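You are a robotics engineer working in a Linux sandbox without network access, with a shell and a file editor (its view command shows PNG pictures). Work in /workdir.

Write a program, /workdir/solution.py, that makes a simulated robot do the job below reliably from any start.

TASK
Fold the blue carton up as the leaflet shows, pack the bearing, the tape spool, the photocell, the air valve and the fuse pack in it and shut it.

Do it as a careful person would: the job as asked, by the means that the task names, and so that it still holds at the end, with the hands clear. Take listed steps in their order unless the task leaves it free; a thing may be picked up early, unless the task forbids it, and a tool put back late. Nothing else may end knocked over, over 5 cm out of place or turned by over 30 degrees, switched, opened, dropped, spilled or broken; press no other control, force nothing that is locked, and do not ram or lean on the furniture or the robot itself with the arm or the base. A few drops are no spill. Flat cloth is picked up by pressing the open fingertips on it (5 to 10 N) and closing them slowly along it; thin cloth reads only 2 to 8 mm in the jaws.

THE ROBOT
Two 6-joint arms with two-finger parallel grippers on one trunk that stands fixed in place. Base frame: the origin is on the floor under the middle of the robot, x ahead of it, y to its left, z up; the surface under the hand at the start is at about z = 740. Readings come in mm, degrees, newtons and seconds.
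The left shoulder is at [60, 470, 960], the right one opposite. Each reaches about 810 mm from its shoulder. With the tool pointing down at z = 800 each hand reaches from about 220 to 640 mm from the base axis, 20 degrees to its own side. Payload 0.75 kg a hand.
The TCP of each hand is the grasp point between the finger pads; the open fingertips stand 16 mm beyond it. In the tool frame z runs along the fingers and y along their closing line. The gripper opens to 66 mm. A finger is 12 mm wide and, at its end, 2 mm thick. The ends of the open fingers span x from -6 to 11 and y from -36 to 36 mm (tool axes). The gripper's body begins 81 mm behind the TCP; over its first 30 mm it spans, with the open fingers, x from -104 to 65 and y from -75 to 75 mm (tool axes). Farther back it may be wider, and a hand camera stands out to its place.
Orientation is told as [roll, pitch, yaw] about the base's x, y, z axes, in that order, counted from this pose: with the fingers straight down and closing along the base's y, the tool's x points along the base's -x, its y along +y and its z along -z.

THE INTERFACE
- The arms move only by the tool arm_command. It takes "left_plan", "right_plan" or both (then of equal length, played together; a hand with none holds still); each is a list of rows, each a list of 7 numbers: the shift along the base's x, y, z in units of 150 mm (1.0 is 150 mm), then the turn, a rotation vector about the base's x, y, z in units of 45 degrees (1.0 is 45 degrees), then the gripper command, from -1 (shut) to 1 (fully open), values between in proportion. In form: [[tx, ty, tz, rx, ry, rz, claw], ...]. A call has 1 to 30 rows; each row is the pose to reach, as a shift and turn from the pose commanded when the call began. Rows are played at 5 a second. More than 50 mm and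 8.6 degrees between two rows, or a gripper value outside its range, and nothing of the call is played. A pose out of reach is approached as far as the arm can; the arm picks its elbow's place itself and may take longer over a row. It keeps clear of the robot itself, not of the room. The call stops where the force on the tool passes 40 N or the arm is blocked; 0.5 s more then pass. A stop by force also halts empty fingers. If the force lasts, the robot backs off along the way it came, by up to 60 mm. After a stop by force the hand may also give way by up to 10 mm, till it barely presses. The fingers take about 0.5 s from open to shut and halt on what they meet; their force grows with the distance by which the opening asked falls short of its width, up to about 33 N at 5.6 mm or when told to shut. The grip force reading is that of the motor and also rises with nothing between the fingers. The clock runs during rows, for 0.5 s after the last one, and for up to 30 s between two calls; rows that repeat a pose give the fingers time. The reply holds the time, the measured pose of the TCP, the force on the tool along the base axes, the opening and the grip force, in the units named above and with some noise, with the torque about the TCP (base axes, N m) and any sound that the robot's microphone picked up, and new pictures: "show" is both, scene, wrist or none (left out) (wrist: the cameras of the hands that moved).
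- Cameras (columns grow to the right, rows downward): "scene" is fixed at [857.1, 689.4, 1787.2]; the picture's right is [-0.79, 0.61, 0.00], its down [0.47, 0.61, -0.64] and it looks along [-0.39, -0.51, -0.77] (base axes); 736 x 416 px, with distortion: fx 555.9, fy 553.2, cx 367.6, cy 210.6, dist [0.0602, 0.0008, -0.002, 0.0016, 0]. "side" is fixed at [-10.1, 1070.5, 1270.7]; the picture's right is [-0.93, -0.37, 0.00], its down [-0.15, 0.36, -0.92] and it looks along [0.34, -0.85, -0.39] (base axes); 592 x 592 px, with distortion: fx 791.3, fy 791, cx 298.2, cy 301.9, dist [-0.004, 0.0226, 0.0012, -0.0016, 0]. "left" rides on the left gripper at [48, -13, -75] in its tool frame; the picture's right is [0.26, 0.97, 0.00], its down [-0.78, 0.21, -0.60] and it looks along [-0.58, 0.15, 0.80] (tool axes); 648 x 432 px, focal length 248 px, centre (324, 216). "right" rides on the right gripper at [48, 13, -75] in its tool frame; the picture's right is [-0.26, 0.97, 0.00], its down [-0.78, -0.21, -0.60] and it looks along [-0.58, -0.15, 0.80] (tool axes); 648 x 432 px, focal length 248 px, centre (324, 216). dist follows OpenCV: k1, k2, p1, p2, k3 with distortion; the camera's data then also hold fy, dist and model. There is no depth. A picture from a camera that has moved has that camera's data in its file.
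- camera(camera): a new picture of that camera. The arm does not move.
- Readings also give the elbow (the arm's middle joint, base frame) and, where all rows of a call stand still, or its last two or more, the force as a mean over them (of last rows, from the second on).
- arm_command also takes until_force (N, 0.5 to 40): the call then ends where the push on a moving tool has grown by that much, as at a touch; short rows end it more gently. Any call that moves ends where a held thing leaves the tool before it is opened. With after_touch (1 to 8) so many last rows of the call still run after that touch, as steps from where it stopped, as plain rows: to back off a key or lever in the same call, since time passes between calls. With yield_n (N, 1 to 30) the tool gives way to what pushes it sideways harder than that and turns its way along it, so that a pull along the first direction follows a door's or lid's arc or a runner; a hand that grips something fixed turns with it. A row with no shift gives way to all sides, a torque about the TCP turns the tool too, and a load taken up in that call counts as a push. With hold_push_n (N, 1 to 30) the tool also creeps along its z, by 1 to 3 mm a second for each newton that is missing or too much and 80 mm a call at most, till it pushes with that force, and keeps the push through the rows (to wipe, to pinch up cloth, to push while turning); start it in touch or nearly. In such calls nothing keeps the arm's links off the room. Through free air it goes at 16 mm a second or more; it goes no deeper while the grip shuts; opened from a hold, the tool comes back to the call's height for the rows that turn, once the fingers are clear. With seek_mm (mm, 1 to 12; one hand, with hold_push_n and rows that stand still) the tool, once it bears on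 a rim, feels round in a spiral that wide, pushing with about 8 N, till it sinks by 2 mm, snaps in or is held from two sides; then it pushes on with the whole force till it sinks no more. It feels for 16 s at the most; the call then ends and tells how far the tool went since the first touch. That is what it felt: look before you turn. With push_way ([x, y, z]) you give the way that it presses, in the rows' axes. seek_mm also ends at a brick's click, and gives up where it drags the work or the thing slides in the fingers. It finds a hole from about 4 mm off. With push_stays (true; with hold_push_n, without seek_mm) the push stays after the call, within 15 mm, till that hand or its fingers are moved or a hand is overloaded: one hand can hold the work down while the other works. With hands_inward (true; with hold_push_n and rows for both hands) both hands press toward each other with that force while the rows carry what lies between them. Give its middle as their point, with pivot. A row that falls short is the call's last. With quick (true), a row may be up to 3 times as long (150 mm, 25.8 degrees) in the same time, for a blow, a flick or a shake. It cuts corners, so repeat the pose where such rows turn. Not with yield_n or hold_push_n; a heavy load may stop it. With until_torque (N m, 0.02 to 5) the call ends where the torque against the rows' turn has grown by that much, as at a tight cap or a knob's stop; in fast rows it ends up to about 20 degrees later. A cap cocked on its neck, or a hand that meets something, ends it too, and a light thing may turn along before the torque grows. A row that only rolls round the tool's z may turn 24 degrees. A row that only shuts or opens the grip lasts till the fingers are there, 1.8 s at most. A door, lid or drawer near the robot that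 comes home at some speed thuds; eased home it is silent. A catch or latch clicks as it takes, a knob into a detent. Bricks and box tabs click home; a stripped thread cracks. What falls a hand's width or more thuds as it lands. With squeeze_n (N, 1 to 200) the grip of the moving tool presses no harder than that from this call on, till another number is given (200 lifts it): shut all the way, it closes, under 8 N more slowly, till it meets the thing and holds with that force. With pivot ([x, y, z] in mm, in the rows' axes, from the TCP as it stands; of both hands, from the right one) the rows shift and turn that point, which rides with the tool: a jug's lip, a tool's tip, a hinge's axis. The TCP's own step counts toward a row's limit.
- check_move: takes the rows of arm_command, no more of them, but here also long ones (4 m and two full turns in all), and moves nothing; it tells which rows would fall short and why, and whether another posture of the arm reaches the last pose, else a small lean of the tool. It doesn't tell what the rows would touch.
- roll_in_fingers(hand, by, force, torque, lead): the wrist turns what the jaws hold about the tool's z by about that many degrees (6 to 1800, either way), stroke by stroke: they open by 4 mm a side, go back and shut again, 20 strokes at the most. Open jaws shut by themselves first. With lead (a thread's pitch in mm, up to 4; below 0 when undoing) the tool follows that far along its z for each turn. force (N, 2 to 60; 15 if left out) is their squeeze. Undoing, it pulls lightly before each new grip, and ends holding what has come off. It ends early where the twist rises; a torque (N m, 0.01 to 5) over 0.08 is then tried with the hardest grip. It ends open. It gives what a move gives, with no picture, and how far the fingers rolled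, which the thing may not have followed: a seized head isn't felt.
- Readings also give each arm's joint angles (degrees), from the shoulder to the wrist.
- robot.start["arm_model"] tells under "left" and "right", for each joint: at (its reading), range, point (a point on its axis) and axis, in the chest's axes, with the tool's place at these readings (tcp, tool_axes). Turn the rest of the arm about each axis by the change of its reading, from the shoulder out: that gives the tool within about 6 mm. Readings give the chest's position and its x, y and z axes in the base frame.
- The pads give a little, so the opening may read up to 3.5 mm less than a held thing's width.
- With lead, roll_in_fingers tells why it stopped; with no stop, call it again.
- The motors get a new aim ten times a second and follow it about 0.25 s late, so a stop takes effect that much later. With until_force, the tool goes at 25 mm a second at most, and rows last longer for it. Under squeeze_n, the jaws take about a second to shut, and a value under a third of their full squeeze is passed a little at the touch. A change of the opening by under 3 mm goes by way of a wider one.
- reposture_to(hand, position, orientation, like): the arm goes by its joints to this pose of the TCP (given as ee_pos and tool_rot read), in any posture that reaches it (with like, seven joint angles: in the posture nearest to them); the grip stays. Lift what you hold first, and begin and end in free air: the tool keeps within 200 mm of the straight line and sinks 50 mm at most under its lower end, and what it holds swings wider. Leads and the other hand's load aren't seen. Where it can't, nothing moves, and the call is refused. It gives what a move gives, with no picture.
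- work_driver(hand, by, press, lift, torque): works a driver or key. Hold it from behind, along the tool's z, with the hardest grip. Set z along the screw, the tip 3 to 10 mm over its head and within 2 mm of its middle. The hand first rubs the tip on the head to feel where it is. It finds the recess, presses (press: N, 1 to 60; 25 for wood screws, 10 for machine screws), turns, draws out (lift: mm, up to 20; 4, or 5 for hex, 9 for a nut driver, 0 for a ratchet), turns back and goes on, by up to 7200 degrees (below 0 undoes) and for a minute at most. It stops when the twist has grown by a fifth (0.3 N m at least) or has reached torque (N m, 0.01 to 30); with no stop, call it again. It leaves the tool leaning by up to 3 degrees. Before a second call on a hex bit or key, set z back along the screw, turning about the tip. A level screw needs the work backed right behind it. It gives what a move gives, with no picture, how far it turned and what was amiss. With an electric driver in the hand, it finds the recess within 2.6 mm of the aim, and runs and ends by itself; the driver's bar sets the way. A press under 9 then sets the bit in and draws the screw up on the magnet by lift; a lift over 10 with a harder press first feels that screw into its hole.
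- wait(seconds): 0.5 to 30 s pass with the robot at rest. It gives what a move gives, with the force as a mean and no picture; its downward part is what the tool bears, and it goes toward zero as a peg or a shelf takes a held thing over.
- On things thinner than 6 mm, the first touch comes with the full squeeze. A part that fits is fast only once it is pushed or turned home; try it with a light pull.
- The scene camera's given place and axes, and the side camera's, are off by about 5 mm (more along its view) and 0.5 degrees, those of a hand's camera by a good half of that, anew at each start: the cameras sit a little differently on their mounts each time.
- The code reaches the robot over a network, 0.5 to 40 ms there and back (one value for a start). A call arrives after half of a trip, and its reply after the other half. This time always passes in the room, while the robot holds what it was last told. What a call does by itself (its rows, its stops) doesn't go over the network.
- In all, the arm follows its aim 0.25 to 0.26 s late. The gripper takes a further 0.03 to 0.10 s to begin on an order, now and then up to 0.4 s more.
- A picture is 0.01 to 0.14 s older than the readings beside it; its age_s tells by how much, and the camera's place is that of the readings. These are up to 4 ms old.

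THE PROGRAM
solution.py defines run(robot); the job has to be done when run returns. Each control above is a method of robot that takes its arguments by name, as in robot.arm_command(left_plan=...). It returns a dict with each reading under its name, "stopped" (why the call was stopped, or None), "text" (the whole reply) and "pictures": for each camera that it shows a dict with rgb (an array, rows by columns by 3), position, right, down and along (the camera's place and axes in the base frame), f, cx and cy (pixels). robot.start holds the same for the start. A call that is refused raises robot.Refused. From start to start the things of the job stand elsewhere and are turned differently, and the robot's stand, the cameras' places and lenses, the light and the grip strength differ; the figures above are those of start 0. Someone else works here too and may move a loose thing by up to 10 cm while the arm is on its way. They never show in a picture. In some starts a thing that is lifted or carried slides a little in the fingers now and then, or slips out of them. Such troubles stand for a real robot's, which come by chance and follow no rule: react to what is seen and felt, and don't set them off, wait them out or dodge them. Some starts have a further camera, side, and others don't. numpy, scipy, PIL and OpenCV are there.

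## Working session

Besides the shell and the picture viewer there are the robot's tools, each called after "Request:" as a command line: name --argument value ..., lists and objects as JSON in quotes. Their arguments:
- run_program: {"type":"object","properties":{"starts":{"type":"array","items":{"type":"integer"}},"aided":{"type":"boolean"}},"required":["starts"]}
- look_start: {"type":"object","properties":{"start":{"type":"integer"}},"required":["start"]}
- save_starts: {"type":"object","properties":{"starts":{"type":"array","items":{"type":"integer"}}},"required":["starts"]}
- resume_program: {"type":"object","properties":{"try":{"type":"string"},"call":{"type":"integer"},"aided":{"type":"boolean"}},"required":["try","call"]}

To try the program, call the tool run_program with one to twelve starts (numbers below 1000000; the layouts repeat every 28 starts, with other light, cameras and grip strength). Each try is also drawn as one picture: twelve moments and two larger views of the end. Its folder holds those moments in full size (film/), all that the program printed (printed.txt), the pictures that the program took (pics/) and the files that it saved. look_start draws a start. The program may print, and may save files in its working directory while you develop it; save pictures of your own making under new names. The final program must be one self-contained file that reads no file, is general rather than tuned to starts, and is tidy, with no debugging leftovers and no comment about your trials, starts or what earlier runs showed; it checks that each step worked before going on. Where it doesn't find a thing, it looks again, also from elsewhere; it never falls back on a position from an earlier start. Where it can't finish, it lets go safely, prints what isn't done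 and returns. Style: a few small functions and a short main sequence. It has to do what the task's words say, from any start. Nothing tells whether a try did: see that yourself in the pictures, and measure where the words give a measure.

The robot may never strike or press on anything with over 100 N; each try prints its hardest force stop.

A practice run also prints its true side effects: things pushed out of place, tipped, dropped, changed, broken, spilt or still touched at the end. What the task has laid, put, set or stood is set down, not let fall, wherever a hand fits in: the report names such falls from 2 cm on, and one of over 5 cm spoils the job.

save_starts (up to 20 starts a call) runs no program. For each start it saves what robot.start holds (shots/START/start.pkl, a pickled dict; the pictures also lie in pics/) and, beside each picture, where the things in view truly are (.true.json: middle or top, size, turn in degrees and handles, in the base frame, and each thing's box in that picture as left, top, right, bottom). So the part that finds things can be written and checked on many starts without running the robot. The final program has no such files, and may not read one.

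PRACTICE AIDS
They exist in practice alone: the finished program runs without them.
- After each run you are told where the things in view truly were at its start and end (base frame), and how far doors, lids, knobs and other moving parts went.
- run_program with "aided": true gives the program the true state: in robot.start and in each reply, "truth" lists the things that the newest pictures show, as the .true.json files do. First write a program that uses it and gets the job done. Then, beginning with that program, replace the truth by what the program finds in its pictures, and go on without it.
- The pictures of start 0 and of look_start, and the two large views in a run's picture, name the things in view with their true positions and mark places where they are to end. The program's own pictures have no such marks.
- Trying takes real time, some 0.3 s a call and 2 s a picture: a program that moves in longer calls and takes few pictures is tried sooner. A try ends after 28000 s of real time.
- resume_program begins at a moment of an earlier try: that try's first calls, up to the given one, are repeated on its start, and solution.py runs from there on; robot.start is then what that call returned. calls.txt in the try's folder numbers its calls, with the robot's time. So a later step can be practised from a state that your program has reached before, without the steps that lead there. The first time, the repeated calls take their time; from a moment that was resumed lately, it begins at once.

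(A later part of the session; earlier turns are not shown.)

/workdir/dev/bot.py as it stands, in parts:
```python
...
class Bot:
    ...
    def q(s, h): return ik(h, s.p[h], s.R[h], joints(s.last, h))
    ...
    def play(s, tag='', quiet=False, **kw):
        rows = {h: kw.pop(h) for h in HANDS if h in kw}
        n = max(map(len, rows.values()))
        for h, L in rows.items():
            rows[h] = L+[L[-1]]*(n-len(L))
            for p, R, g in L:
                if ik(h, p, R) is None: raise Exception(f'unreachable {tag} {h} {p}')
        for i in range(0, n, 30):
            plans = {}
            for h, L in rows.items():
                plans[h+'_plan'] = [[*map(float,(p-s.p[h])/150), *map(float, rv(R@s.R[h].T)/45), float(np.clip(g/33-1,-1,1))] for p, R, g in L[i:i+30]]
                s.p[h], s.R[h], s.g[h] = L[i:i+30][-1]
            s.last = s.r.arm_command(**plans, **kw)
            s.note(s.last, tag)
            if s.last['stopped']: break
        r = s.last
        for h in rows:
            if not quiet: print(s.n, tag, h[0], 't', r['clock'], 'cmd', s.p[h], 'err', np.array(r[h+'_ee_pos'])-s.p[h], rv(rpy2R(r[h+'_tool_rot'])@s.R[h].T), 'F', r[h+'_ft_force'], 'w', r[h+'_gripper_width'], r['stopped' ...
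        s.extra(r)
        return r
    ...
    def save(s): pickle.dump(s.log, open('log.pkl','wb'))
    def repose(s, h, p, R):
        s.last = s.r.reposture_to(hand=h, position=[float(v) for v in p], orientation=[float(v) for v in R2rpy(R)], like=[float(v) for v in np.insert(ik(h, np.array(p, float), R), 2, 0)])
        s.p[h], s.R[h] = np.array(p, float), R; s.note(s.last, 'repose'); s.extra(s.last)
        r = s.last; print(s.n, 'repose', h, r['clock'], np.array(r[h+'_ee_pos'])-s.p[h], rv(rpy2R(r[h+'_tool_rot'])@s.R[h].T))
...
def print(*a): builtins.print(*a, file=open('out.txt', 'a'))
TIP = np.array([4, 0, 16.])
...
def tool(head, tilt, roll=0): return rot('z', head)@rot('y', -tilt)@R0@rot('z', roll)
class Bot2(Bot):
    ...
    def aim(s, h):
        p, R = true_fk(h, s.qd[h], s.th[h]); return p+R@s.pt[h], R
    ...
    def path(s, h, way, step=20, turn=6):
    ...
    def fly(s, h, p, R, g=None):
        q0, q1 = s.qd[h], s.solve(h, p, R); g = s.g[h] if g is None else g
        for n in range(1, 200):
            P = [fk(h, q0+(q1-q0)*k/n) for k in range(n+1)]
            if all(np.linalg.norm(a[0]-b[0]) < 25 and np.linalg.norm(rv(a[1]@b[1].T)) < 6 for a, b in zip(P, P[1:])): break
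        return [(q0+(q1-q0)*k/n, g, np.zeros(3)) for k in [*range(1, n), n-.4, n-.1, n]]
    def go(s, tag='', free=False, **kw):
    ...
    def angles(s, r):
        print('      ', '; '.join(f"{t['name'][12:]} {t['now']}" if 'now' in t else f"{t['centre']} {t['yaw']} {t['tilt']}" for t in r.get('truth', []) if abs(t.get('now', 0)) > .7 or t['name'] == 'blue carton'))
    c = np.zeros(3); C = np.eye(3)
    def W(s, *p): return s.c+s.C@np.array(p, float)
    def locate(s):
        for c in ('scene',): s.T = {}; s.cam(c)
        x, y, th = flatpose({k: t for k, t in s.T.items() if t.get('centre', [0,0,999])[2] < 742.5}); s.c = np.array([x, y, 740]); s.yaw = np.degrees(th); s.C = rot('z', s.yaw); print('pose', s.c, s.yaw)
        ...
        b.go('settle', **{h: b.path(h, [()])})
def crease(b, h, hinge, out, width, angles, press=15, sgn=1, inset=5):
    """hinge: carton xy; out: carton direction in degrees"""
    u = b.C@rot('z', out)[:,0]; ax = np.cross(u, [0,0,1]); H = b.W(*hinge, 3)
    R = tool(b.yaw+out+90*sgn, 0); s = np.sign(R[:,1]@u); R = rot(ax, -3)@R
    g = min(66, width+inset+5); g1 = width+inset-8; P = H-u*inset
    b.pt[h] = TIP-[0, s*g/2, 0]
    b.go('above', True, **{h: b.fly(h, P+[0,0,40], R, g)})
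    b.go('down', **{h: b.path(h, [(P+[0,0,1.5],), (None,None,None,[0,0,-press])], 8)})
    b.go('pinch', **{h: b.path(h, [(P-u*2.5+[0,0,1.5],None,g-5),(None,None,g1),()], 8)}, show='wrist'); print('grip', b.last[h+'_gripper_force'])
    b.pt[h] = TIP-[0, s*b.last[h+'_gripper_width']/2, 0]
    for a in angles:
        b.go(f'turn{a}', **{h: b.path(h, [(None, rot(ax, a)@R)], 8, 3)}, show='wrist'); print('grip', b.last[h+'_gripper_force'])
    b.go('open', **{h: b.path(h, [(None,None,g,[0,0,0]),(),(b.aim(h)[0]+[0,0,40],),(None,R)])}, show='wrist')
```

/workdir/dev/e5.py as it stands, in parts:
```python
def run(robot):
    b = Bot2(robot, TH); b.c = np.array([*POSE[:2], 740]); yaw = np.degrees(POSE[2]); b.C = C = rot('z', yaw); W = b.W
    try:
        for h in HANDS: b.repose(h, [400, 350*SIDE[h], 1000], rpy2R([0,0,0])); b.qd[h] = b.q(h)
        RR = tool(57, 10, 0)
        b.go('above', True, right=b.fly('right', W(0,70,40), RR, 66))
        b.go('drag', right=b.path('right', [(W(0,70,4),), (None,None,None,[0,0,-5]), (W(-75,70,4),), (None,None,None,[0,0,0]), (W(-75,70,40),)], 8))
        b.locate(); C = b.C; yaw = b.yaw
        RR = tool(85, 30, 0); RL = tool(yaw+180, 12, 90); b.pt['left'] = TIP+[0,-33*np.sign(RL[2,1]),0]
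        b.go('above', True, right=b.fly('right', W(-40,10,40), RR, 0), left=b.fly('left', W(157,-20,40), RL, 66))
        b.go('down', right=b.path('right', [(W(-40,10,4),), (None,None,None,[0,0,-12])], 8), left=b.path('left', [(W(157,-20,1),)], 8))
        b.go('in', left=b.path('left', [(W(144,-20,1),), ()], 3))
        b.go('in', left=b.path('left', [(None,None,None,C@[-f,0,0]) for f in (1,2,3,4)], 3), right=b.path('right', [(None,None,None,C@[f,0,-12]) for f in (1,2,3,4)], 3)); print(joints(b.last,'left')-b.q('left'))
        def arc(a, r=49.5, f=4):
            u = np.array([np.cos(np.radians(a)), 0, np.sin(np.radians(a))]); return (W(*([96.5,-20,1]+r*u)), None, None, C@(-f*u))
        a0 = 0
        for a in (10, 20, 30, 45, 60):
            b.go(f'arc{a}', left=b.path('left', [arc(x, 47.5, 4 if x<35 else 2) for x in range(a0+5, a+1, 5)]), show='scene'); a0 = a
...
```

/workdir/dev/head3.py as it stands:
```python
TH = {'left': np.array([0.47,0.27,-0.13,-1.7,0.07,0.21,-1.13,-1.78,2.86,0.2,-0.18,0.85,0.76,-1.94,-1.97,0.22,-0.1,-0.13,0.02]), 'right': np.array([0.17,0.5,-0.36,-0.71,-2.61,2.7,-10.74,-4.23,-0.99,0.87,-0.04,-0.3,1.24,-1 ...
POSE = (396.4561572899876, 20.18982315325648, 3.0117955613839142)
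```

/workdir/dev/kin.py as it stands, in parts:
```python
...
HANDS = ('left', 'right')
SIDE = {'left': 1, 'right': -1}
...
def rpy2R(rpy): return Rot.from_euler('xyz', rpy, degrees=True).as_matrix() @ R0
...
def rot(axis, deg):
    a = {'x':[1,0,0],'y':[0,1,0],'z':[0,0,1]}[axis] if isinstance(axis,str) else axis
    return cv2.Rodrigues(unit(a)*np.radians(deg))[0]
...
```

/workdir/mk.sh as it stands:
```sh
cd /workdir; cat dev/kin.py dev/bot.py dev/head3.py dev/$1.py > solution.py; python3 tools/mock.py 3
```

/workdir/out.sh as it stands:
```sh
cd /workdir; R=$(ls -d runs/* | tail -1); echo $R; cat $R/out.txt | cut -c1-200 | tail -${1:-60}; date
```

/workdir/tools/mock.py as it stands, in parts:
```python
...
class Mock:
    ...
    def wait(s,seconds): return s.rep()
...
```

View /workdir/tmp/m.png

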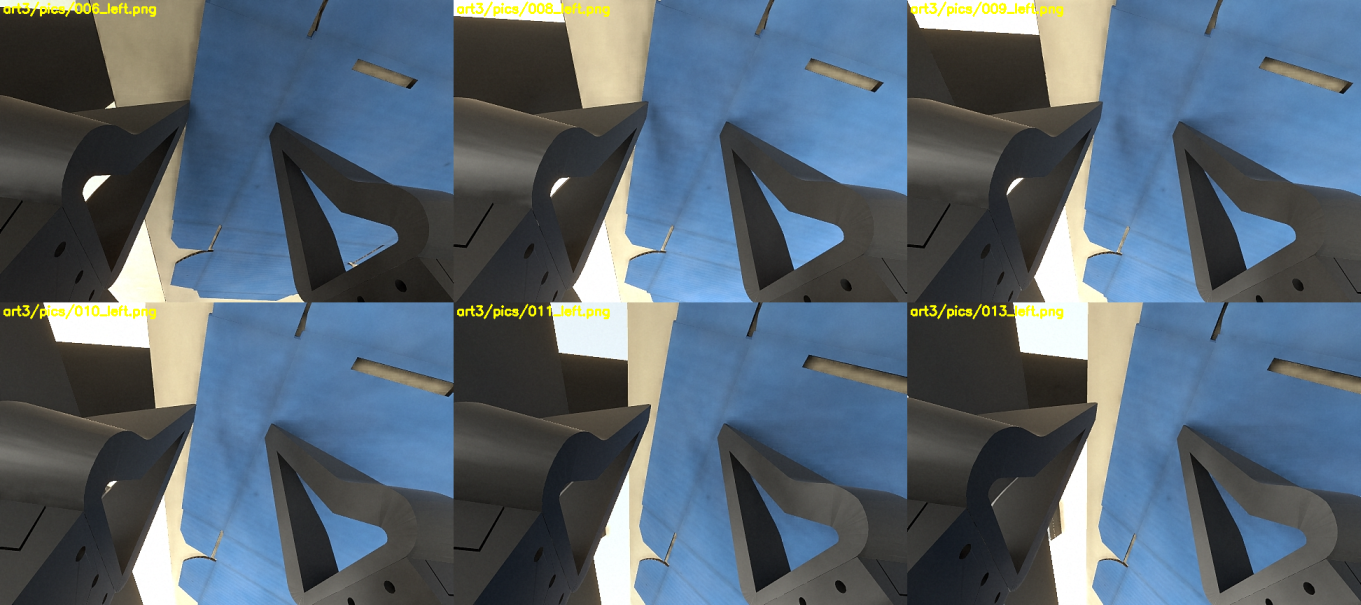

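```bash
cd /workdir; cat > dev/e8.py <<'EOF'
def run(robot):
    b = Bot2(robot, TH); b.c = np.array([*POSE[:2], 740]); b.yaw = yaw = np.degrees(POSE[2]); b.C = C = rot('z', yaw); W = b.W; L = 'left'
    try:
        for h in HANDS: b.repose(h, [400, 350*SIDE[h], 1000], rpy2R([0,0,0])); b.qd[h] = b.q(h)
        RR = tool(70, 30, 0); RL = tool(yaw+90, 15, 0); b.pt[L] = np.array([-1.5,0,16])
        b.go('above', True, right=b.fly('right', W(20,40,40), RR, 0), left=b.fly(L, W(118,-148,40), RL, 0))
        b.go('down', right=b.path('right', [(W(20,40,4),), (None,None,None,[0,0,-15])], 8), left=b.path(L, [(W(118,-144,8),),(W(118,-141,2.),)], 8))
        b.go('in', left=b.path(L, [(W(118,-137,2),), ()], 3))
        b.go('in', left=b.path(L, [(None,None,None,C@[0,f,0]) for f in (1,2)], 3), right=b.path('right', [(None,None,None,C@[0,-f,-15]) for f in (1,2)], 3))
        def arc(a, r=59, f=2):
            u = np.array([0, -np.cos(np.radians(a)), np.sin(np.radians(a))]); return (W(*([118,-78.3,2]+r*u)), None, None, C@(-f*u))
        a0 = 0
        for a in (10, 20, 40, 60, 90):
            b.go(f'arc{a}', left=b.path(L, [arc(x, 59, 2 if x<50 else 1) for x in range(a0+5, a+1, 5)]), show='wrist'); a0 = a
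        b.go('rel', left=b.path(L, [(W(118,-150,50),None,None,[0,0,0])], 8), show='wrist')
        b.go('wait', left=b.path(L, [()]*28), show='wrist')
        for top in (90, 110, 130, 150):
            a = int(b.T['blue carton right front ear']['now'])
            b.go('re', left=b.path(L, [arc(max(a-25,2),70,0), arc(max(a-25,2),45,0)]+[arc(x,45,0) for x in np.linspace(a,top,10)], 8), show='wrist')
            b.go('rel', left=b.path(L, [arc(top-20,50,0),(W(118,-150,60),)], 8), show='wrist')
        b.go('wait', left=b.path(L, [()]*28), show='wrist')
        robot.wait(seconds=30)
        b.go('wait', left=b.path(L, [()]*28), show='wrist')
    except Stop: pass
    finally:
        b.save()
EOF
sh mk.sh e8
```

```text
ok 24 calls 72.5 s
```

Request:
run_program --starts '[3]' --aided true

```text
start 3: the program ran to its end; ended at 29 s after 14 calls; force stops 1, the hardest at 45 N; side effects: kit box is still touched; picture: runs/017_start3/film.png
truly, at the start (base frame, mm): blue carton middle [396.0, 20.0, 741.0], turned 173.0 degrees; bearing middle [374.0, 360.0, 749.0], turned -137.0 degrees; blue carton inside top [396.0, 19.0, 743.0], turned 173.0 degrees; tape spool middle [529.0, 282.0, 749.0], turned 66.0 degrees; photocell middle [266.0, 235.0, 749.0], turned -103.0 degrees; air valve middle [468.0, -368.0, 750.0], turned -5.0 degrees; fuse pack middle [299.0, -407.0, 749.0], turned -82.0 degrees; blue carton right front ear middle [291.0, 142.0, 741.0], turned to -0.0 degrees (shut 90.0, open 0.0); blue carton front wall middle [410.0, 125.0, 741.0], turned to -0.0 degrees (shut 90.0, open 0.0); blue carton wall top middle [414.0, 152.0, 741.0], turned to -0.0 degrees (shut 90.0, open 0.0); blue carton inner wall middle [417.0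, 179.0, 741.0], turned to 0.0 degrees (shut 90.0, open 0.0); blue carton right side middle [277.0, 36.0, 741.0], turned to 0.0 degrees (shut 90.0, open 0.0); blue carton right lid wing middle [260.0, -173.0, 741.0], turned to 0.0 degrees (shut 90.0, open 0.0); blue carton lid middle [370.0, -184.0, 741.0], turned to 0.0 degrees (shut 90.0, open 0.0); blue carton back wall middle [383.0, -85.0, 741.0], turned to -0.0 degrees (shut 90.0, open 0.0); blue carton right back ear middle [263.0, -68.0, 741.0], turned to 0.0 degrees (shut 90.0, open 0.0)
truly, at the end (base frame, mm): blue carton middle [396.0, 21.0, 741.0], turned 173.0 degrees; bearing middle [374.0, 360.0, 749.0], turned -137.0 degrees; blue carton inside top [396.0, 19.0, 743.0], turned 173.0 degrees; tape spool middle [529.0, 282.0, 749.0], turned 66.0 degrees; photocell middle [266.0, 235.0, 749.0], turned -103.0 degrees; air valve middle [468.0, -368.0, 750.0], turned -5.0 degrees; fuse pack middle [299.0, -407.0, 749.0], turned -82.0 degrees; blue carton right front ear middle [291.0, 143.0, 742.0], turned to 0.0 degrees (shut 90.0, open 0.0); blue carton back wall middle [383.0, -84.0, 741.0], turned to 0.0 degrees (shut 90.0, open 0.0); blue carton right side middle [277.0, 36.0, 742.0], turned to 0.1 degrees (shut 90.0, open 0.0); blue carton right back ear middle [263.0, -68.0, 742.0], turned to 0.1 degrees (shut 90.0, open 0.0); blue carton inner wall middle [417.0, 179.0, 742.0], turned to -0.0 degrees (shut 90.0, open 0.0); blue carton wall top middle [414.0, 153.0, 742.0], turned to 0.0 degrees (shut 90.0, open 0.0); blue carton front wall middle [410.0, 126.0, 742.0], turned to 0.0 degrees (shut 90.0, open 0.0); blue carton left side middle [516.0, 5.0, 742.0], turned to 0.1 degrees (shut 90.0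, open 0.0); blue carton left back ear middle [502.0, -99.0, 742.0], turned to 0.1 degrees (shut 90.0, open 0.0)
truly, parts that move: blue carton right front ear turns from 90 (shut) to 0 (open) degrees: -0 at the start, -0 to -0 on the way, 0 at the end; blue carton front wall turns from 90 (shut) to 0 (open) degrees: -0 at the start, -0 to -0 on the way, 0 at the end; blue carton wall top turns from 90 (shut) to 0 (open) degrees: -0 at the start, -0 to -0 on the way, 0 at the end; blue carton inner wall turns from 90 (shut) to 0 (open) degrees: 0 at the start, 0 to 0 on the way, -0 at the end; blue carton right side turns from 90 (shut) to 0 (open) degrees: 0 at the start, 0 to 0.1 on the way, 0.1 at the end; blue carton right lid wing turns from 90 (shut) to 0 (open) degrees: 0 at the start, 0 to 0 on the way, 0 at the end; blue carton lid turns from 90 (shut) to 0 (open) degrees: 0 at the start, 0 to 0 on the way, 0 at the end; blue carton back wall turns from 90 (shut) to 0 (open) degrees: -0 at the start, -0 to 0.1 on the way, 0 at the end
```

```bash
cd /workdir; sh out.sh 48
```

```text
runs/017_start3
1 repose left 1.4 [ 0.2 -0.7 -8.6] [0.4 1.5 0.2]
2 repose right 2.7 [ 0.1  0.9 -8.1] [-0.4  1.5  0. ]
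3 above l tip [ 116.5 -148.    39.5] err [-1.5  0.  -0.5] F [-2.1  1.6  3.1] w 0.0 
3 above r tip [19.9 39.5 39.4] err [-0.1 -0.5 -0.6] F [3.4 6.4 2.5] w 0.0 
4 down l tip [ 118.3 -142.3    4.6] err [ 0.3 -1.3  2.6] F [ 7.7 -9.8 16.4] w 0.0 
4 down r tip [19.2 40.1  5.6] err [-0.8  0.1  1.6] F [-0.6 -2.8 18.5] w 0.0 
5 in l tip [ 118.2 -142.3    4.6] err [ 0.2 -5.3  2.6] F [ 11.2 -12.9  20.5] w 0.0 
6 in l tip [ 118.1 -141.7    4.5] err [ 0.1 -4.7  2.5] F [  7.8 -13.6  17.3] w 0.0 
6 in r tip [19.1 40.2  5.5] err [-0.9  0.2  1.5] F [-0.8  2.9 21. ] w 0.0 
7 arc10 l tip [ 121.1 -131.3   13.1] err [3.1 5.1 0.9] F [ 0.2 -0.1 -4.5] w 0.0 
       [396.0, 20.0, 741.0] 173.0 0
8 arc20 l tip [ 121.4 -128.6   22.1] err [ 3.4  5.2 -0.1] F [ 0.6 -1.  -4.7] w 0.0 
       [396.0, 20.0, 741.0] 173.0 0
9 arc40 l tip [ 121.1 -120.2   38.8] err [ 3.1  3.3 -1.2] F [-0.5 -0.8 -6.1] w 0.0 
       [396.0, 20.0, 741.0] 173.0 0
10 arc60 l tip [ 118.9 -107.7   52. ] err [ 0.9  0.1 -1.1] F [ 0.5 -0.4 -4.8] w 0.0 
       [396.0, 20.0, 741.0] 173.0 0
11 arc90 l tip [117.9 -79.4  59.3] err [-0.1 -1.1 -1.7] F [ 4.9 -3.2  1.5] w 0.0 
       [396.0, 20.0, 741.0] 173.0 0
12 rel l tip [ 118.6 -151.5   48.4] err [ 0.6 -1.5 -1.6] F [-5.5  3.9 -3.4] w 0.0 
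       [396.0, 20.0, 741.0] 173.0 0
13 wait l tip [ 119.2 -152.1   48.9] err [ 1.2 -2.1 -1.1] F [-5.2  2.8 -3.1] w 0.0 
       [396.0, 20.0, 741.0] 173.0 0
   !! stops so far: 1, the hardest at 45 N
   !! stopped in row 11 (left hand): the force on the tool passed its limit at 45 N (the readings are from after the stop); the commanded pose is now the measured one
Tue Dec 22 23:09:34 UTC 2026
```

```bash
cd /workdir; python3 - <<'EOF'
s=open('dev/e8.py').read()
s=s.replace("RL = tool(yaw+90, 15, 0); b.pt[L] = np.array([-1.5,0,16])","RL = tool(yaw+90, 25, 90); b.pt[L] = TIP+[0,-33*np.sign(RL[2,1]),0]").replace("RL, 0))","RL, 66))").replace("W(118,-141,2.)","W(118,-141,2.6)").replace("W(118,-137,2)","W(118,-137,2.6)").replace("[118,-78.3,2]","[118,-78.3,2.6]")
s=s.replace("['now'])\n","['now'])\n            if a < 12: break\n")
open('dev/e8.py','w').write(s)
EOF
sh mk.sh e8
```

```text
Traceback (most recent call last):
  File "/workdir/tools/mock.py", line 46, in <module>
    os.chdir('/workdir/tmp');open('out.txt','w');m=Mock(int(sys.argv[1]));runpy.run_path('/workdir/solution.py')['run'](m);print('ok',m.n,'calls',m.t,'s')
                                                                          ~~~~~~~~~~~~~~~~~~~~~~~~~~~~~~~~~~~~~~~~~~~~~^^^
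  File "/workdir/solution.py", line 233, in run
    b.go('above', True, right=b.fly('right', W(20,40,40), RR, 0), left=b.fly(L, W(118,-148,40), RL, 66))
                                                                       ~~~~~^^^^^^^^^^^^^^^^^^^^^^^^^^^
  File "/workdir/solution.py", line 169, in fly
    q0, q1 = s.qd[h], s.solve(h, p, R); g = s.g[h] if g is None else g
                      ~~~~~~~^^^^^^^^^
  File "/workdir/solution.py", line 156, in solve
    if q is None or (q < LIM[:,0]).any() or (q > LIM[:,1]).any(): raise Exception(f'unreachable {h} {p} {q}')
                                                                  ^^^^^^^^^^^^^^^^^^^^^^^^^^^^^^^^^^^^^^^^^^^
Exception: unreachable left [298.6 182.2 780. ] [ 42.2  18.  125.   46.8  29.5 176.7]
```

```bash
cd /workdir; sed -i 's/tool(yaw+90, 25, 90)/tool(yaw+90, 25, -90)/' dev/e8.py; sh mk.sh e8
```

```text
ok 16 calls 34.900000000000006 s
```

Request:
run_program --starts '[3]' --aided true

```text
start 3: the program ran to its end; ended at 68 s after 16 calls; force stops 0; side effects: kit box is still touched; picture: runs/018_start3/film.png
truly, at the start (base frame, mm): blue carton middle [396.0, 20.0, 741.0], turned 173.0 degrees; bearing middle [374.0, 360.0, 749.0], turned -137.0 degrees; blue carton inside top [396.0, 19.0, 743.0], turned 173.0 degrees; tape spool middle [529.0, 282.0, 749.0], turned 66.0 degrees; photocell middle [266.0, 235.0, 749.0], turned -103.0 degrees; air valve middle [468.0, -368.0, 750.0], turned -5.0 degrees; fuse pack middle [299.0, -407.0, 749.0], turned -82.0 degrees; blue carton right front ear middle [291.0, 142.0, 741.0], turned to -0.0 degrees (shut 90.0, open 0.0); blue carton front wall middle [410.0, 125.0, 741.0], turned to -0.0 degrees (shut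 90.0, open 0.0); blue carton wall top middle [414.0, 152.0, 741.0], turned to -0.0 degrees (shut 90.0, open 0.0); blue carton inner wall middle [417.0, 179.0, 741.0], turned to 0.0 degrees (shut 90.0, open 0.0); blue carton right side middle [277.0, 36.0, 741.0], turned to 0.0 degrees (shut 90.0, open 0.0); blue carton right lid wing middle [260.0, -173.0, 741.0], turned to 0.0 degrees (shut 90.0, open 0.0); blue carton lid middle [370.0, -184.0, 741.0], turned to 0.0 degrees (shut 90.0, open 0.0); blue carton back wall middle [383.0, -85.0, 741.0], turned to -0.0 degrees (shut 90.0, open 0.0); blue carton right back ear middle [263.0, -68.0, 741.0], turned to 0.0 degrees (shut 90.0, open 0.0)
truly, at the end (base frame, mm): blue carton middle [397.0, 22.0, 741.0], turned 173.0 degrees; bearing middle [374.0, 360.0, 749.0], turned -137.0 degrees; blue carton inside top [397.0, 20.0, 743.0], turned 173.0 degrees; tape spool middle [529.0, 282.0, 749.0], turned 66.0 degrees; photocell middle [266.0, 235.0, 749.0], turned -103.0 degrees; air valve middle [468.0, -368.0, 750.0], turned -5.0 degrees; fuse pack middle [299.0, -407.0, 749.0], turned -82.0 degrees; blue carton back wall middle [383.0, -83.0, 741.0], turned to 0.1 degrees (shut 90.0, open 0.0); blue carton right front ear middle [291.0, 144.0, 742.0], turned to -0.0 degrees (shut 90.0, open 0.0); blue carton right side middle [277.0, 37.0, 742.0], turned to 0.1 degrees (shut 90.0, open 0.0); blue carton right back ear middle [264.0, -67.0, 742.0], turned to 0.1 degrees (shut 90.0, open 0.0); blue carton wall top middle [414.0, 154.0, 742.0], turned to -0.0 degrees (shut 90.0, open 0.0); blue carton front wall middle [410.0, 127.0, 742.0], turned to -0.0 degrees (shut 90.0, open 0.0); blue carton inner wall middle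 [417.0, 180.0, 742.0], turned to -0.0 degrees (shut 90.0, open 0.0); blue carton left side middle [516.0, 6.0, 742.0], turned to 0.1 degrees (shut 90.0, open 0.0); blue carton left back ear middle [503.0, -98.0, 742.0], turned to 0.1 degrees (shut 90.0, open 0.0)
truly, parts that move: blue carton right front ear turns from 90 (shut) to 0 (open) degrees: -0 at the start, -0 to 9.3 on the way, -0 at the end; blue carton front wall turns from 90 (shut) to 0 (open) degrees: -0 at the start, -0 to -0 on the way, -0 at the end; blue carton wall top turns from 90 (shut) to 0 (open) degrees: -0 at the start, -0 to -0 on the way, -0 at the end; blue carton inner wall turns from 90 (shut) to 0 (open) degrees: 0 at the start, 0 to 0 on the way, -0 at the end; blue carton right side turns from 90 (shut) to 0 (open) degrees: 0 at the start, 0 to 0.1 on the way, 0.1 at the end; blue carton right lid wing turns from 90 (shut) to 0 (open) degrees: 0 at the start, 0 to 0 on the way, 0 at the end; blue carton lid turns from 90 (shut) to 0 (open) degrees: 0 at the start, -0.1 to 0 on the way, -0.1 at the end; blue carton back wall turns from 90 (shut) to 0 (open) degrees: -0 at the start, -0 to 0.1 on the way, 0.1 at the end
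```

```bash
cd /workdir; sh out.sh 48
```

```text
runs/018_start3
1 repose left 1.4 [ 0.2 -0.7 -8.6] [0.4 1.5 0.2]
2 repose right 2.7 [ 0.1  0.9 -8.1] [-0.4  1.5  0. ]
3 above l tip [ 117.1 -147.7   39.6] err [-0.9  0.3 -0.4] F [-2.1  1.5  2.9] w 66.0 
3 above r tip [20.3 40.2 39.1] err [ 0.3  0.2 -0.9] F [3.6 6.7 2.5] w 0.0 
4 down l tip [ 117.2 -141.6    3. ] err [-0.8 -0.6  0.4] F [ 2.6 -3.3  2.6] w 66.0 
4 down r tip [19.9 40.5  5.6] err [-0.1  0.5  1.6] F [ 1.   0.5 22.3] w 0.0 
5 in l tip [ 117.  -140.7    2.8] err [-1.  -3.7  0.2] F [ 5.4 -4.9  4.9] w 66.0 
6 in l tip [ 117.8 -137.7    2.9] err [-0.2 -0.7  0.3] F [ 2.4 -7.1  3.3] w 66.0 
6 in r tip [19.9 40.8  5.5] err [-0.1  0.8  1.5] F [ 3.6  8.5 22.7] w 0.0 
7 arc10 l tip [ 118.9 -136.7   12.7] err [ 0.9 -0.3 -0.2] F [ 0.7 -4.4 -5.2] w 66.0 
       [396.0, 21.0, 741.0] 173.0 0; right front ear 9.3
8 arc20 l tip [ 121.7 -128.1   22.5] err [ 3.7  5.7 -0.3] F [-0.9 -0.8 -4.7] w 66.0 
       [396.0, 21.0, 741.0] 173.0 0
9 arc40 l tip [ 121.3 -120.1   39.5] err [ 3.3  3.4 -1. ] F [ 0.7  0.6 -4.5] w 66.0 
       [396.0, 21.0, 741.0] 173.0 0
10 arc60 l tip [ 119.2 -108.    52.8] err [ 1.2 -0.2 -0.9] F [ 0.4 -0.  -4.8] w 66.0 
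       [396.0, 21.0, 741.0] 173.0 0
11 arc90 l tip [117.9 -79.   61.3] err [-0.1 -0.7 -0.3] F [ 4.7 -5.2  1.2] w 66.0 
       [396.0, 21.0, 741.0] 173.0 0
12 rel l tip [ 119.1 -150.8   48.4] err [ 1.1 -0.8 -1.6] F [-4.2  4.2 -3.3] w 66.0 
       [397.0, 21.0, 741.0] 173.0 0
13 wait l tip [ 119.5 -151.2   48.7] err [ 1.5 -1.2 -1.3] F [-4.1  2.3 -2.4] w 66.0 
       [397.0, 21.0, 741.0] 173.0 0
14 wait l tip [ 119.5 -151.7   49.1] err [ 1.5 -1.7 -0.9] F [-2.6  2.6 -2.2] w 66.0 
       [397.0, 21.0, 741.0] 173.0 0
15 wait l tip [ 118.8 -151.9   50.8] err [ 0.8 -1.9  0.8] F [-0.8  0.2 -0.7] w 66.0 
       [397.0, 22.0, 741.0] 173.0 0
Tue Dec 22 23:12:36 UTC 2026
```

```bash
cd /workdir; cat > dev/e9.py <<'EOF'
def run(robot):
    b = Bot2(robot, TH); b.c = np.array([*POSE[:2], 740]); b.yaw = yaw = np.degrees(POSE[2]); b.C = C = rot('z', yaw); W = b.W; L = 'left'
    ear = lambda: b.T['blue carton right front ear']['now']
    try:
        for h in HANDS: b.repose(h, [400, 350*SIDE[h], 1000], rpy2R([0,0,0])); b.qd[h] = b.q(h)
        RR = tool(70, 30, 0); RL = tool(yaw+90, 25, -90); b.pt[L] = TIP+[0,-33*np.sign(RL[2,1]),0]
        b.go('above', True, right=b.fly('right', W(70,30,40), RR, 0), left=b.fly(L, W(116,-148,40), RL, 66))
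        b.go('down', right=b.path('right', [(W(70,30,4),), (None,None,None,[0,0,-18])], 8))
        def arc(a, r=59, f=2):
            u = np.array([0, -np.cos(np.radians(a)), np.sin(np.radians(a))]); return (W(*([116,-78.8,2.4]+r*u)), None, None, C@(-f*u))
        for F in (2, 4, 7):
            b.go('down', left=b.path(L, [(W(116,-144,8),),(W(116,-141,2.4),)], 8))
            b.go('in', left=b.path(L, [(W(116,-138,2.4),), ()], 3))
            b.go('in', left=b.path(L, [(None,None,None,C@[0,f,0]) for f in range(1,F+1)], 3), right=b.path('right', [(None,None,None,C@[0,-f*.7,-18]) for f in range(1,F+1)], 3))
            for a in (6, 10, 13, 16, 20, 25, 30, 36, 42, 50, 60):
                b.go(f'F{F} arc{a}', left=b.path(L, [arc(a, 59, F)], 3), show='wrist')
                if ear() < a/2: break
            b.go('rel', left=b.path(L, [(None,None,None,[0,0,0]),(W(116,-150,50),)], 8), right=b.path('right', [(None,None,None,[0,0,-18])]), show='wrist')
            if ear() > 8: break
        for top in (70, 90, 110, 130, 150):
            a = ear()
            if a < 8: break
            b.go('re', left=b.path(L, [arc(max(a-30,1),70,0), arc(max(a-30,1),54,0)]+[arc(x,54-x/10,0) for x in np.linspace(a,top,10)], 8), show='wrist')
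            b.go('rel', left=b.path(L, [arc(top-20,50,0),(W(116,-150,60),)], 8), show='wrist')
        robot.wait(seconds=30)
        b.go('wait', left=b.path(L, [()]), show='wrist')
    except Stop: pass
    finally:
        b.save()
EOF
sh mk.sh e9
```

```text
ok 21 calls 28.199999999999996 s
```

Request:
run_program --starts '[3]' --aided true

```text
start 3: the program ran to its end; ended at 103 s after 37 calls; force stops 0; side effects: kit box is still touched; picture: runs/019_start3/film.png
truly, at the start (base frame, mm): blue carton middle [396.0, 20.0, 741.0], turned 173.0 degrees; bearing middle [374.0, 360.0, 749.0], turned -137.0 degrees; blue carton inside top [396.0, 19.0, 743.0], turned 173.0 degrees; tape spool middle [529.0, 282.0, 749.0], turned 66.0 degrees; photocell middle [266.0, 235.0, 749.0], turned -103.0 degrees; air valve middle [468.0, -368.0, 750.0], turned -5.0 degrees; fuse pack middle [299.0, -407.0, 749.0], turned -82.0 degrees; blue carton right front ear middle [291.0, 142.0, 741.0], turned to -0.0 degrees (shut 90.0, open 0.0); blue carton front wall middle [410.0, 125.0, 741.0], turned to -0.0 degrees (shut 90.0, open 0.0); blue carton wall top middle [414.0, 152.0, 741.0], turned to -0.0 degrees (shut 90.0, open 0.0); blue carton inner wall middle [417.0, 179.0, 741.0], turned to 0.0 degrees (shut 90.0, open 0.0); blue carton right side middle [277.0, 36.0, 741.0], turned to 0.0 degrees (shut 90.0, open 0.0); blue carton right lid wing middle [260.0, -173.0, 741.0], turned to 0.0 degrees (shut 90.0, open 0.0); blue carton lid middle [370.0, -184.0, 741.0], turned to 0.0 degrees (shut 90.0, open 0.0); blue carton back wall middle [383.0, -85.0, 741.0], turned to -0.0 degrees (shut 90.0, open 0.0); blue carton right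 back ear middle [263.0, -68.0, 741.0], turned to 0.0 degrees (shut 90.0, open 0.0)
truly, at the end (base frame, mm): blue carton middle [396.0, 21.0, 741.0], turned 173.0 degrees; bearing middle [374.0, 360.0, 749.0], turned -137.0 degrees; blue carton inside top [396.0, 19.0, 743.0], turned 173.0 degrees; tape spool middle [529.0, 282.0, 749.0], turned 66.0 degrees; photocell middle [266.0, 235.0, 749.0], turned -103.0 degrees; air valve middle [468.0, -368.0, 750.0], turned -5.0 degrees; fuse pack middle [299.0, -407.0, 749.0], turned -82.0 degrees; blue carton right side middle [277.0, 36.0, 742.0], turned to 0.2 degrees (shut 90.0, open 0.0); blue carton right front ear middle [288.0, 121.0, 770.0], turned to 76.1 degrees (shut 90.0, open 0.0); blue carton right back ear middle [263.0, -68.0, 742.0], turned to 0.4 degrees (shut 90.0, open 0.0); blue carton back wall middle [383.0, -84.0, 741.0], turned to 0.1 degrees (shut 90.0, open 0.0); blue carton wall top middle [413.0, 153.0, 742.0], turned to -0.0 degrees (shut 90.0, open 0.0); blue carton front wall middle [410.0, 126.0, 742.0], turned to -0.0 degrees (shut 90.0, open 0.0); blue carton inner wall middle [417.0, 179.0, 742.0], turned to -0.0 degrees (shut 90.0, open 0.0); blue carton right lid wing middle [260.0, -173.0, 742.0], turned to 0.0 degrees (shut 90.0, open 0.0); blue carton lid middle [370.0, -184.0, 742.0], turned to -0.1 degrees (shut 90.0, open 0.0)
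truly, parts that move: blue carton right front ear turns from 90 (shut) to 0 (open) degrees: -0 at the start, -0 to 150.6 on the way, 76.1 at the end; blue carton front wall turns from 90 (shut) to 0 (open) degrees: -0 at the start, -0 to -0 on the way, -0 at the end; blue carton wall top turns from 90 (shut) to 0 (open) degrees: -0 at the start, -0 to -0 on the way, -0 at the end; blue carton inner wall turns from 90 (shut) to 0 (open) degrees: 0 at the start, 0 to 0 on the way, -0 at the end; blue carton right side turns from 90 (shut) to 0 (open) degrees: 0 at the start, 0 to 0.5 on the way, 0.2 at the end; blue carton right lid wing turns from 90 (shut) to 0 (open) degrees: 0 at the start, 0 to 0 on the way, 0 at the end; blue carton lid turns from 90 (shut) to 0 (open) degrees: 0 at the start, -0.1 to 0 on the way, -0.1 at the end; blue carton back wall turns from 90 (shut) to 0 (open) degrees: -0 at the start, -0 to 0.1 on the way, 0.1 at the end
```

```bash
cd /workdir; sh out.sh 110 | grep -v " r tip" | sed -e ':a;N;$!ba;s/w 6[56].[0-9] \n *//g'
```

```text
runs/019_start3
1 repose left 1.4 [ 0.2 -0.7 -8.6] [0.4 1.5 0.2]
2 repose right 2.7 [ 0.1  0.9 -8.1] [-0.4  1.5  0. ]
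3 above l tip [ 114.3 -148.    39.4] err [-1.7 -0.  -0.6] F [-2.1  1.4  3. ] 5 down l tip [ 115.8 -140.6    2.6] err [-0.2  0.4  0.2] F [ 3.4 -3.8  3.9] 6 in l tip [ 115.6 -140.3    2.6] err [-0.4 -2.3  0.2] F [ 7.2 -6.6  7.6] 7 in l tip [ 114.5 -137.3    2.8] err [-1.5  0.7  0.4] F [ 1.2 -5.6  3.6] 8 F2 arc6 l tip [ 116.7 -137.2    7.7] err [ 0.7  0.3 -0.9] F [-0.5 -3.  -5.6] [396.0, 20.0, 741.0] 173.0 0; right front ear 4.4
9 F2 arc10 l tip [ 121.  -130.6   12.2] err [ 5.   6.3 -0.4] F [ 0.2  0.  -4.7] [396.0, 20.0, 741.0] 173.0 0
10 rel l tip [ 117.5 -150.7   48.2] err [ 1.5 -0.7 -1.8] F [-4.7  3.8 -4.5] [396.0, 20.0, 741.0] 173.0 0
11 down l tip [ 115.5 -141.3    3.2] err [-0.5 -0.3  0.8] F [ 3.8 -4.1  3.1] 12 in l tip [ 115.7 -138.4    2.7] err [-0.3 -0.4  0.3] F [ 4.7 -3.2  2.9] 13 in l tip [ 115.5 -137.2    3. ] err [-0.5  0.8  0.6] F [  2.1 -10.4   2.6] 14 F4 arc6 l tip [ 115.6 -136.9    6.8] err [-0.4  0.6 -1.7] F [-0.8 -8.3 -5. ] [396.0, 20.0, 741.0] 173.0 0; right front ear 4.3
15 F4 arc10 l tip [ 115.5 -136.7   11. ] err [-0.5  0.2 -1.6] F [-0.7 -7.3 -4.9] [396.0, 20.0, 741.0] 173.0 0; right front ear 8.1
16 F4 arc13 l tip [ 115.6 -136.2   14.4] err [-0.4  0.1 -1.3] F [-1.7 -6.9 -5.4] [396.0, 20.0, 741.0] 173.0 0; right front ear 11.5
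17 F4 arc16 l tip [ 115.8 -135.6   17.2] err [-0.2 -0.1 -1.4] F [-0.4 -7.7 -4.6] [396.0, 20.0, 741.0] 173.0 0; right front ear 14.2
18 F4 arc20 l tip [ 116.1 -134.7   21.3] err [ 0.1 -0.4 -1.2] F [-1.  -6.6 -3.5] [396.0, 20.0, 741.0] 173.0 0; right front ear 18.2
19 F4 arc25 l tip [ 116.1 -132.4   26.3] err [ 0.1 -0.2 -1. ] F [ 0.4 -6.3 -1.8] [396.0, 20.0, 741.0] 173.0 0; right front ear 23.3
20 F4 arc30 l tip [ 116.2 -130.7   30.3] err [ 0.2 -0.8 -1.6] F [ 1.  -7.3 -2.3] [396.0, 20.0, 741.0] 173.0 0; right front ear 27.5
21 F4 arc36 l tip [ 116.  -126.8   36.4] err [ 0.  -0.2 -0.6] F [ 1.  -6.6 -1.6] [396.0, 20.0, 741.0] 173.0 0; right front ear 34.4
22 F4 arc42 l tip [ 116.2 -122.6   42.3] err [0.2 0.1 0.5] F [-0.1 -7.3 -1.6] [396.0, 21.0, 741.0] 173.0 0; right front ear 41.4
23 F4 arc50 l tip [ 116.1 -118.    47.3] err [ 0.1 -1.3 -0.3] F [ 0.5 -5.9  0.2] [396.0, 21.0, 741.0] 173.0 0; right front ear 47.9
24 F4 arc60 l tip [ 115.9 -107.8   54.8] err [-0.1  0.5  1.3] F [ 1.5 -4.4  1. ] [396.0, 21.0, 741.0] 173.0 0; right front ear 60.0
25 rel l tip [ 117.9 -150.2   48.3] err [ 1.9 -0.2 -1.7] F [-5.2  4.6 -3.2] [396.0, 21.0, 741.0] 173.0 0; right front ear 27.0
26 re l tip [115.4 -96.6  46.3] err [-0.6 -1.8 -0.2] F [ 4.9 -4.2  1.2] [396.0, 21.0, 741.0] 173.0 0; right front ear 68.0
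27 rel l tip [ 117.7 -150.3   59. ] err [ 1.7 -0.3 -1. ] F [-3.9  3.8 -4.2] [396.0, 21.0, 741.0] 173.0 0; right front ear 31.5
28 re l tip [115.  -79.9  47.5] err [-1.  -1.1  0.1] F [ 4.8 -5.   1.3] [396.0, 21.0, 741.0] 173.0 0; right front ear 89.1
29 rel l tip [ 118.4 -150.2   58.3] err [ 2.4 -0.2 -1.7] F [-4.6  3.9 -4.1] [396.0, 21.0, 741.0] 173.0 0; right front ear 42.7
30 re l tip [114.8 -64.7  43.5] err [-1.2 -0.6  0.7] F [ 4.7 -5.1  2.7] [396.0, 21.0, 741.0] 173.0 0; right front ear 109.7
31 rel l tip [ 117.6 -149.8   59.1] err [ 1.6  0.2 -0.9] F [-5.2  4.1 -4.2] [396.0, 21.0, 741.0] 173.0 0; right front ear 53.7
32 re l tip [115.  -52.7  34.9] err [-1.  -0.3  1.1] F [ 3.5 -5.4  2.9] [396.0, 21.0, 741.0] 173.0 0; right front ear 129.9
33 rel l tip [ 117.6 -150.9   58.5] err [ 1.6 -0.9 -1.5] F [-5.8  4.8 -3.8] [396.0, 21.0, 741.0] 173.0 0; right front ear 64.7
34 re l tip [115.1 -44.8  23. ] err [-0.9  0.2  1.1] F [ 4.  -4.5  3. ] [396.0, 21.0, 741.0] 173.0 0; right front ear 150.6
35 rel l tip [ 117.5 -150.    58.6] err [ 1.5 -0.  -1.4] F [-5.7  3.8 -4.2] [396.0, 21.0, 741.0] 173.0 0; right front ear 76.1
36 wait l tip [ 118.6 -151.2   60.8] err [ 2.6 -1.2  0.8] F [-1.1  1.3 -2.3] [396.0, 21.0, 741.0] 173.0 0; right front ear 76.1
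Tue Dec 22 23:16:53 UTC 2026
```

```bash
cd /workdir; python3 - <<'EOF'
s=open('dev/bot.py').read()
s=s[:s.index('def crease')]
s=s.replace("""'w', r[h+'_gripper_width'], r['stopped'] or '')
        if r['pictures']: s.angles(r)""","""'w', r[h+'_gripper_width'], r[h+'_gripper_force'], r['stopped'] or '', s.angles(r) if r['pictures'] else '')""")
s=s.replace("""        print('      ', '; '.join(f"{t['name'][12:]} {t['now']}" if 'now' in t else f"{t['centre']} {t['yaw']} {t['tilt']}" for t in r.get('truth', []) if abs(t.get('now', 0)) > .7 or t['name'] == 'blue carton'))""",
"""        o = []
        for t in r.get('truth', []):
            k = ''.join(w[0] for w in t['name'][12:].split())
            if 'now' in t and abs(t['now']-s.said.get(k, 0)) > .7: s.said[k] = t['now']; o.append(f"{k}={t['now']}")
            if t['name'] == 'blue carton' and s.said.get(k) != (v := [int(x) for x in t['centre']+[t['yaw'], t['tilt']]]): s.said[k] = v; o.append(str(v))
        return ' '.join(o)
    said = {}""")
s+='''def crease(b, h, hinge, out, width, angles, press=15, sgn=1, inset=12, pitch=0, dip=4, name=None, short=5):
    """hinge: carton xy; out: carton direction in degrees"""
    u = b.C@rot('z', out)[:,0]; ax = np.cross(u, [0,0,1]); H = b.W(*hinge, 3)
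    R = tool(b.yaw+out+90*sgn, pitch); s = np.sign(R[:,1]@u); R = rot(ax, -dip)@R
    g = min(66, width+inset+5); g1 = width+inset-short-4; P = H-u*inset
    T = TIP+[5.5*np.sign(pitch),0,0]; b.pt[h] = T-[0, s*g/2, 0]
    b.go('above', True, **{h: b.fly(h, P+[0,0,30], R, g)})
    b.go('down', **{h: b.path(h, [(P+[0,0,1],), (), (None,None,None,[0,0,-press/2]), (None,None,None,[0,0,-press])], 8)})
    b.go('pinch', **{h: b.path(h, [(P-u*2.5+[0,0,1],None,g-5),(),(None,None,g1),(),(),()], 8)}, show='wrist')
    b.pt[h] = T-[0, s*b.last[h+'_gripper_width']/2, 0]
    for a in angles:
        b.go(f'turn{a}', **{h: b.path(h, [(None, rot(ax, a+dip)@R)], 8, 2)}, show='wrist')
        if name and b.T['blue carton '+name]['now'] < a/4: break
    b.go('open', **{h: b.path(h, [(None,None,None,[0,0,0]),(b.aim(h)[0]+[0,0,4],),(None,None,g),(b.aim(h)[0]+[0,0,40],),(None,R)])}, show='wrist')
    return name and b.T['blue carton '+name]['now'] > 4
'''
open('dev/bot.py','w').write(s)
EOF
cat > dev/e7.py <<'EOF'
def run(robot):
    b = Bot2(robot, TH); b.c = np.array([*POSE[:2], 740]); b.yaw = yaw = np.degrees(POSE[2]); b.C = C = rot('z', yaw); W = b.W
    try:
        for h in HANDS: b.repose(h, [400, 350*SIDE[h], 1000], rpy2R([0,0,0])); b.qd[h] = b.q(h)
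        for press, short, pitch in ((15,3,0),(25,5,0),(25,5,15)):
            if crease(b, 'left', (96.5,-30), 0, 48.2, (3,6,9,13,20,30,45), press, name='right side', short=short, pitch=pitch): break
            b.locate()
    except Stop: pass
    finally:
        b.save()
EOF
sh mk.sh e7
```

```text
ok 20 calls 27.299999999999997 s
```

Request:
run_program --starts '[3]' --aided true

```text
start 3: the program ran to its end; ended at 36 s after 21 calls; force stops 1, the hardest at 40 N; side effects: kit box is still touched; picture: runs/020_start3/film.png
truly, at the start (base frame, mm): blue carton middle [396.0, 20.0, 741.0], turned 173.0 degrees; bearing middle [374.0, 360.0, 749.0], turned -137.0 degrees; blue carton inside top [396.0, 19.0, 743.0], turned 173.0 degrees; tape spool middle [529.0, 282.0, 749.0], turned 66.0 degrees; photocell middle [266.0, 235.0, 749.0], turned -103.0 degrees; air valve middle [468.0, -368.0, 750.0], turned -5.0 degrees; fuse pack middle [299.0, -407.0, 749.0], turned -82.0 degrees; blue carton right front ear middle [291.0, 142.0, 741.0], turned to -0.0 degrees (shut 90.0, open 0.0); blue carton front wall middle [410.0, 125.0, 741.0], turned to -0.0 degrees (shut 90.0, open 0.0); blue carton wall top middle [414.0, 152.0, 741.0], turned to -0.0 degrees (shut 90.0, open 0.0); blue carton inner wall middle [417.0, 179.0, 741.0], turned to 0.0 degrees (shut 90.0, open 0.0); blue carton right side middle [277.0, 36.0, 741.0], turned to 0.0 degrees (shut 90.0, open 0.0); blue carton right lid wing middle [260.0, -173.0, 741.0], turned to 0.0 degrees (shut 90.0, open 0.0); blue carton lid middle [370.0, -184.0, 741.0], turned to 0.0 degrees (shut 90.0, open 0.0); blue carton back wall middle [383.0, -85.0, 741.0], turned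 to -0.0 degrees (shut 90.0, open 0.0); blue carton right back ear middle [263.0, -68.0, 741.0], turned to 0.0 degrees (shut 90.0, open 0.0)
truly, at the end (base frame, mm): blue carton middle [399.0, 16.0, 741.0], turned 172.0 degrees; bearing middle [374.0, 360.0, 749.0], turned -137.0 degrees; blue carton inside top [399.0, 15.0, 743.0], turned 172.0 degrees; tape spool middle [529.0, 282.0, 749.0], turned 66.0 degrees; photocell middle [266.0, 235.0, 749.0], turned -103.0 degrees; air valve middle [468.0, -368.0, 750.0], turned -5.0 degrees; fuse pack middle [299.0, -407.0, 749.0], turned -82.0 degrees; blue carton right side middle [280.0, 32.0, 746.0], turned to 10.1 degrees (shut 90.0, open 0.0); blue carton right front ear middle [294.0, 139.0, 746.0], turned to 0.1 degrees (shut 90.0, open 0.0); blue carton right back ear middle [267.0, -72.0, 746.0], turned to 0.0 degrees (shut 90.0, open 0.0); blue carton front wall middle [413.0, 121.0, 742.0], turned to 0.0 degrees (shut 90.0, open 0.0); blue carton wall top middle [417.0, 148.0, 742.0], turned to 0.0 degrees (shut 90.0, open 0.0); blue carton inner wall middle [421.0, 175.0, 742.0], turned to 0.0 degrees (shut 90.0, open 0.0); blue carton back wall middle [386.0, -89.0, 742.0], turned to 0.1 degrees (shut 90.0, open 0.0); blue carton left side middle [519.0, 0.0, 742.0], turned to -0.0 degrees (shut 90.0, open 0.0); blue carton right lid wing middle [262.0, -177.0, 742.0], turned to 0.0 degrees (shut 90.0, open 0.0)
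truly, parts that move: blue carton right front ear turns from 90 (shut) to 0 (open) degrees: -0 at the start, -0 to 0.1 on the way, 0.1 at the end; blue carton front wall turns from 90 (shut) to 0 (open) degrees: -0 at the start, -0 to 0.1 on the way, 0 at the end; blue carton wall top turns from 90 (shut) to 0 (open) degrees: -0 at the start, -0 to -0 on the way, 0 at the end; blue carton inner wall turns from 90 (shut) to 0 (open) degrees: 0 at the start, 0 to 0 on the way, 0 at the end; blue carton right side turns from 90 (shut) to 0 (open) degrees: 0 at the start, 0 to 25.6 on the way, 10.1 at the end; blue carton right lid wing turns from 90 (shut) to 0 (open) degrees: 0 at the start, 0 to 0 on the way, 0 at the end; blue carton lid turns from 90 (shut) to 0 (open) degrees: 0 at the start, 0 to 0 on the way, 0 at the end; blue carton back wall turns from 90 (shut) to 0 (open) degrees: -0 at the start, -0 to 0.1 on the way, 0.1 at the end
```

```bash
cd /workdir; sh out.sh 50
```

```text
runs/020_start3
1 repose left 1.4 [ 0.2 -0.7 -8.6] [0.4 1.5 0.2]
2 repose right 2.7 [ 0.1  0.9 -8.1] [-0.4  1.5  0. ]
3 above l tip [ 83.6 -29.6  32.5] err [-0.9  0.4 -0.5] F [ 3.2 -4.6  2.4] w 66.0 0.0  
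4 down l tip [ 84.2 -31.7   4.5] err [-0.3 -1.7  0.5] F [-3.1 -0.5 25.4] w 65.4 0.1  
5 pinch l tip [ 85.6 -31.7   4. ] err [ 3.6 -1.7  0. ] F [ 4.7 -8.8 24.7] w 56.5 9.5  [393, 21, 741, 173, 0]
6 turn3 l tip [ 90.3 -31.7   4.1] err [ 3.9 -1.7  0.4] F [ 5.8 -7.5 21.9] w 56.4 9.3  rs=7.4
7 turn6 l tip [ 89.7 -31.5   4.2] err [ 3.4 -1.5  0.5] F [ 6.9 -7.8 21.6] w 56.2 8.9  rs=10.5
8 turn9 l tip [ 89.8 -31.3   4. ] err [ 3.4 -1.3  0.3] F [ 6.5 -6.4 22.8] w 55.9 8.0  rs=13.6
9 turn13 l tip [ 89.6 -31.4   4.1] err [ 3.3 -1.4  0.4] F [ 9.7 -8.3 22.5] w 55.6 7.4  rs=17.8
10 turn20 l tip [ 87.5 -31.4   3.5] err [ 1.1 -1.4 -0.2] F [ 7.8 -6.9 23.6] w 51.9 0.1  rs=2.3
11 open l tip [ 86.8 -30.7  41.6] err [ 0.5 -0.7 -2.1] F [-4.7  6.8 -3.3] w 65.0 0.0  [397, 18, 742, 173, 0]
pose [397.   18.2 740. ] 172.50560719507544
13 above l tip [ 84.3 -32.2  31.8] err [-0.2 -2.2 -1.2] F [-0.2 -0.   2.9] w 65.0 0.1  
14 down l tip [ 85.8 -33.1   3.7] err [ 1.3 -3.1 -0.3] F [-3.7  0.5 36.6] w 64.6 0.1  
15 pinch l tip [ 83.8 -32.9   3.8] err [ 1.8 -2.9 -0.2] F [ 2.  -5.9 32.9] w 56.7 19.7  [396, 19, 741, 173, 0]
16 turn3 l tip [ 87.8 -32.8   4.1] err [ 1.6 -2.8  0.4] F [ 4.5 -6.7 28.3] w 56.4 18.1  rs=9.1
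17 turn6 l tip [ 87.9 -32.8   3.7] err [ 1.6 -2.8  0. ] F [ 6.1 -7.9 29.9] w 56.2 18.3  rs=12.0
18 turn9 l tip [ 87.7 -32.8   3.9] err [ 1.5 -2.8  0.2] F [ 5.9 -6.6 30.4] w 55.9 17.2  rs=15.2
19 turn13 l tip [ 87.4 -32.9   3.9] err [ 1.2 -2.9  0.2] F [ 9.9 -7.4 32.4] w 55.8 16.0  rs=18.8
20 turn20 l tip [ 87.1 -32.8   4. ] err [ 0.8 -2.8  0.3] F [12.6 -7.6 34.6] w 55.2 14.7  rs=25.6
   !! stops so far: 1, the hardest at 40 N
   !! stopped in row 6 (left hand): the force on the tool passed its limit at 40 N (the readings are from after the stop); the commanded pose is now the measured one
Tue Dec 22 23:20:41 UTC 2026
```

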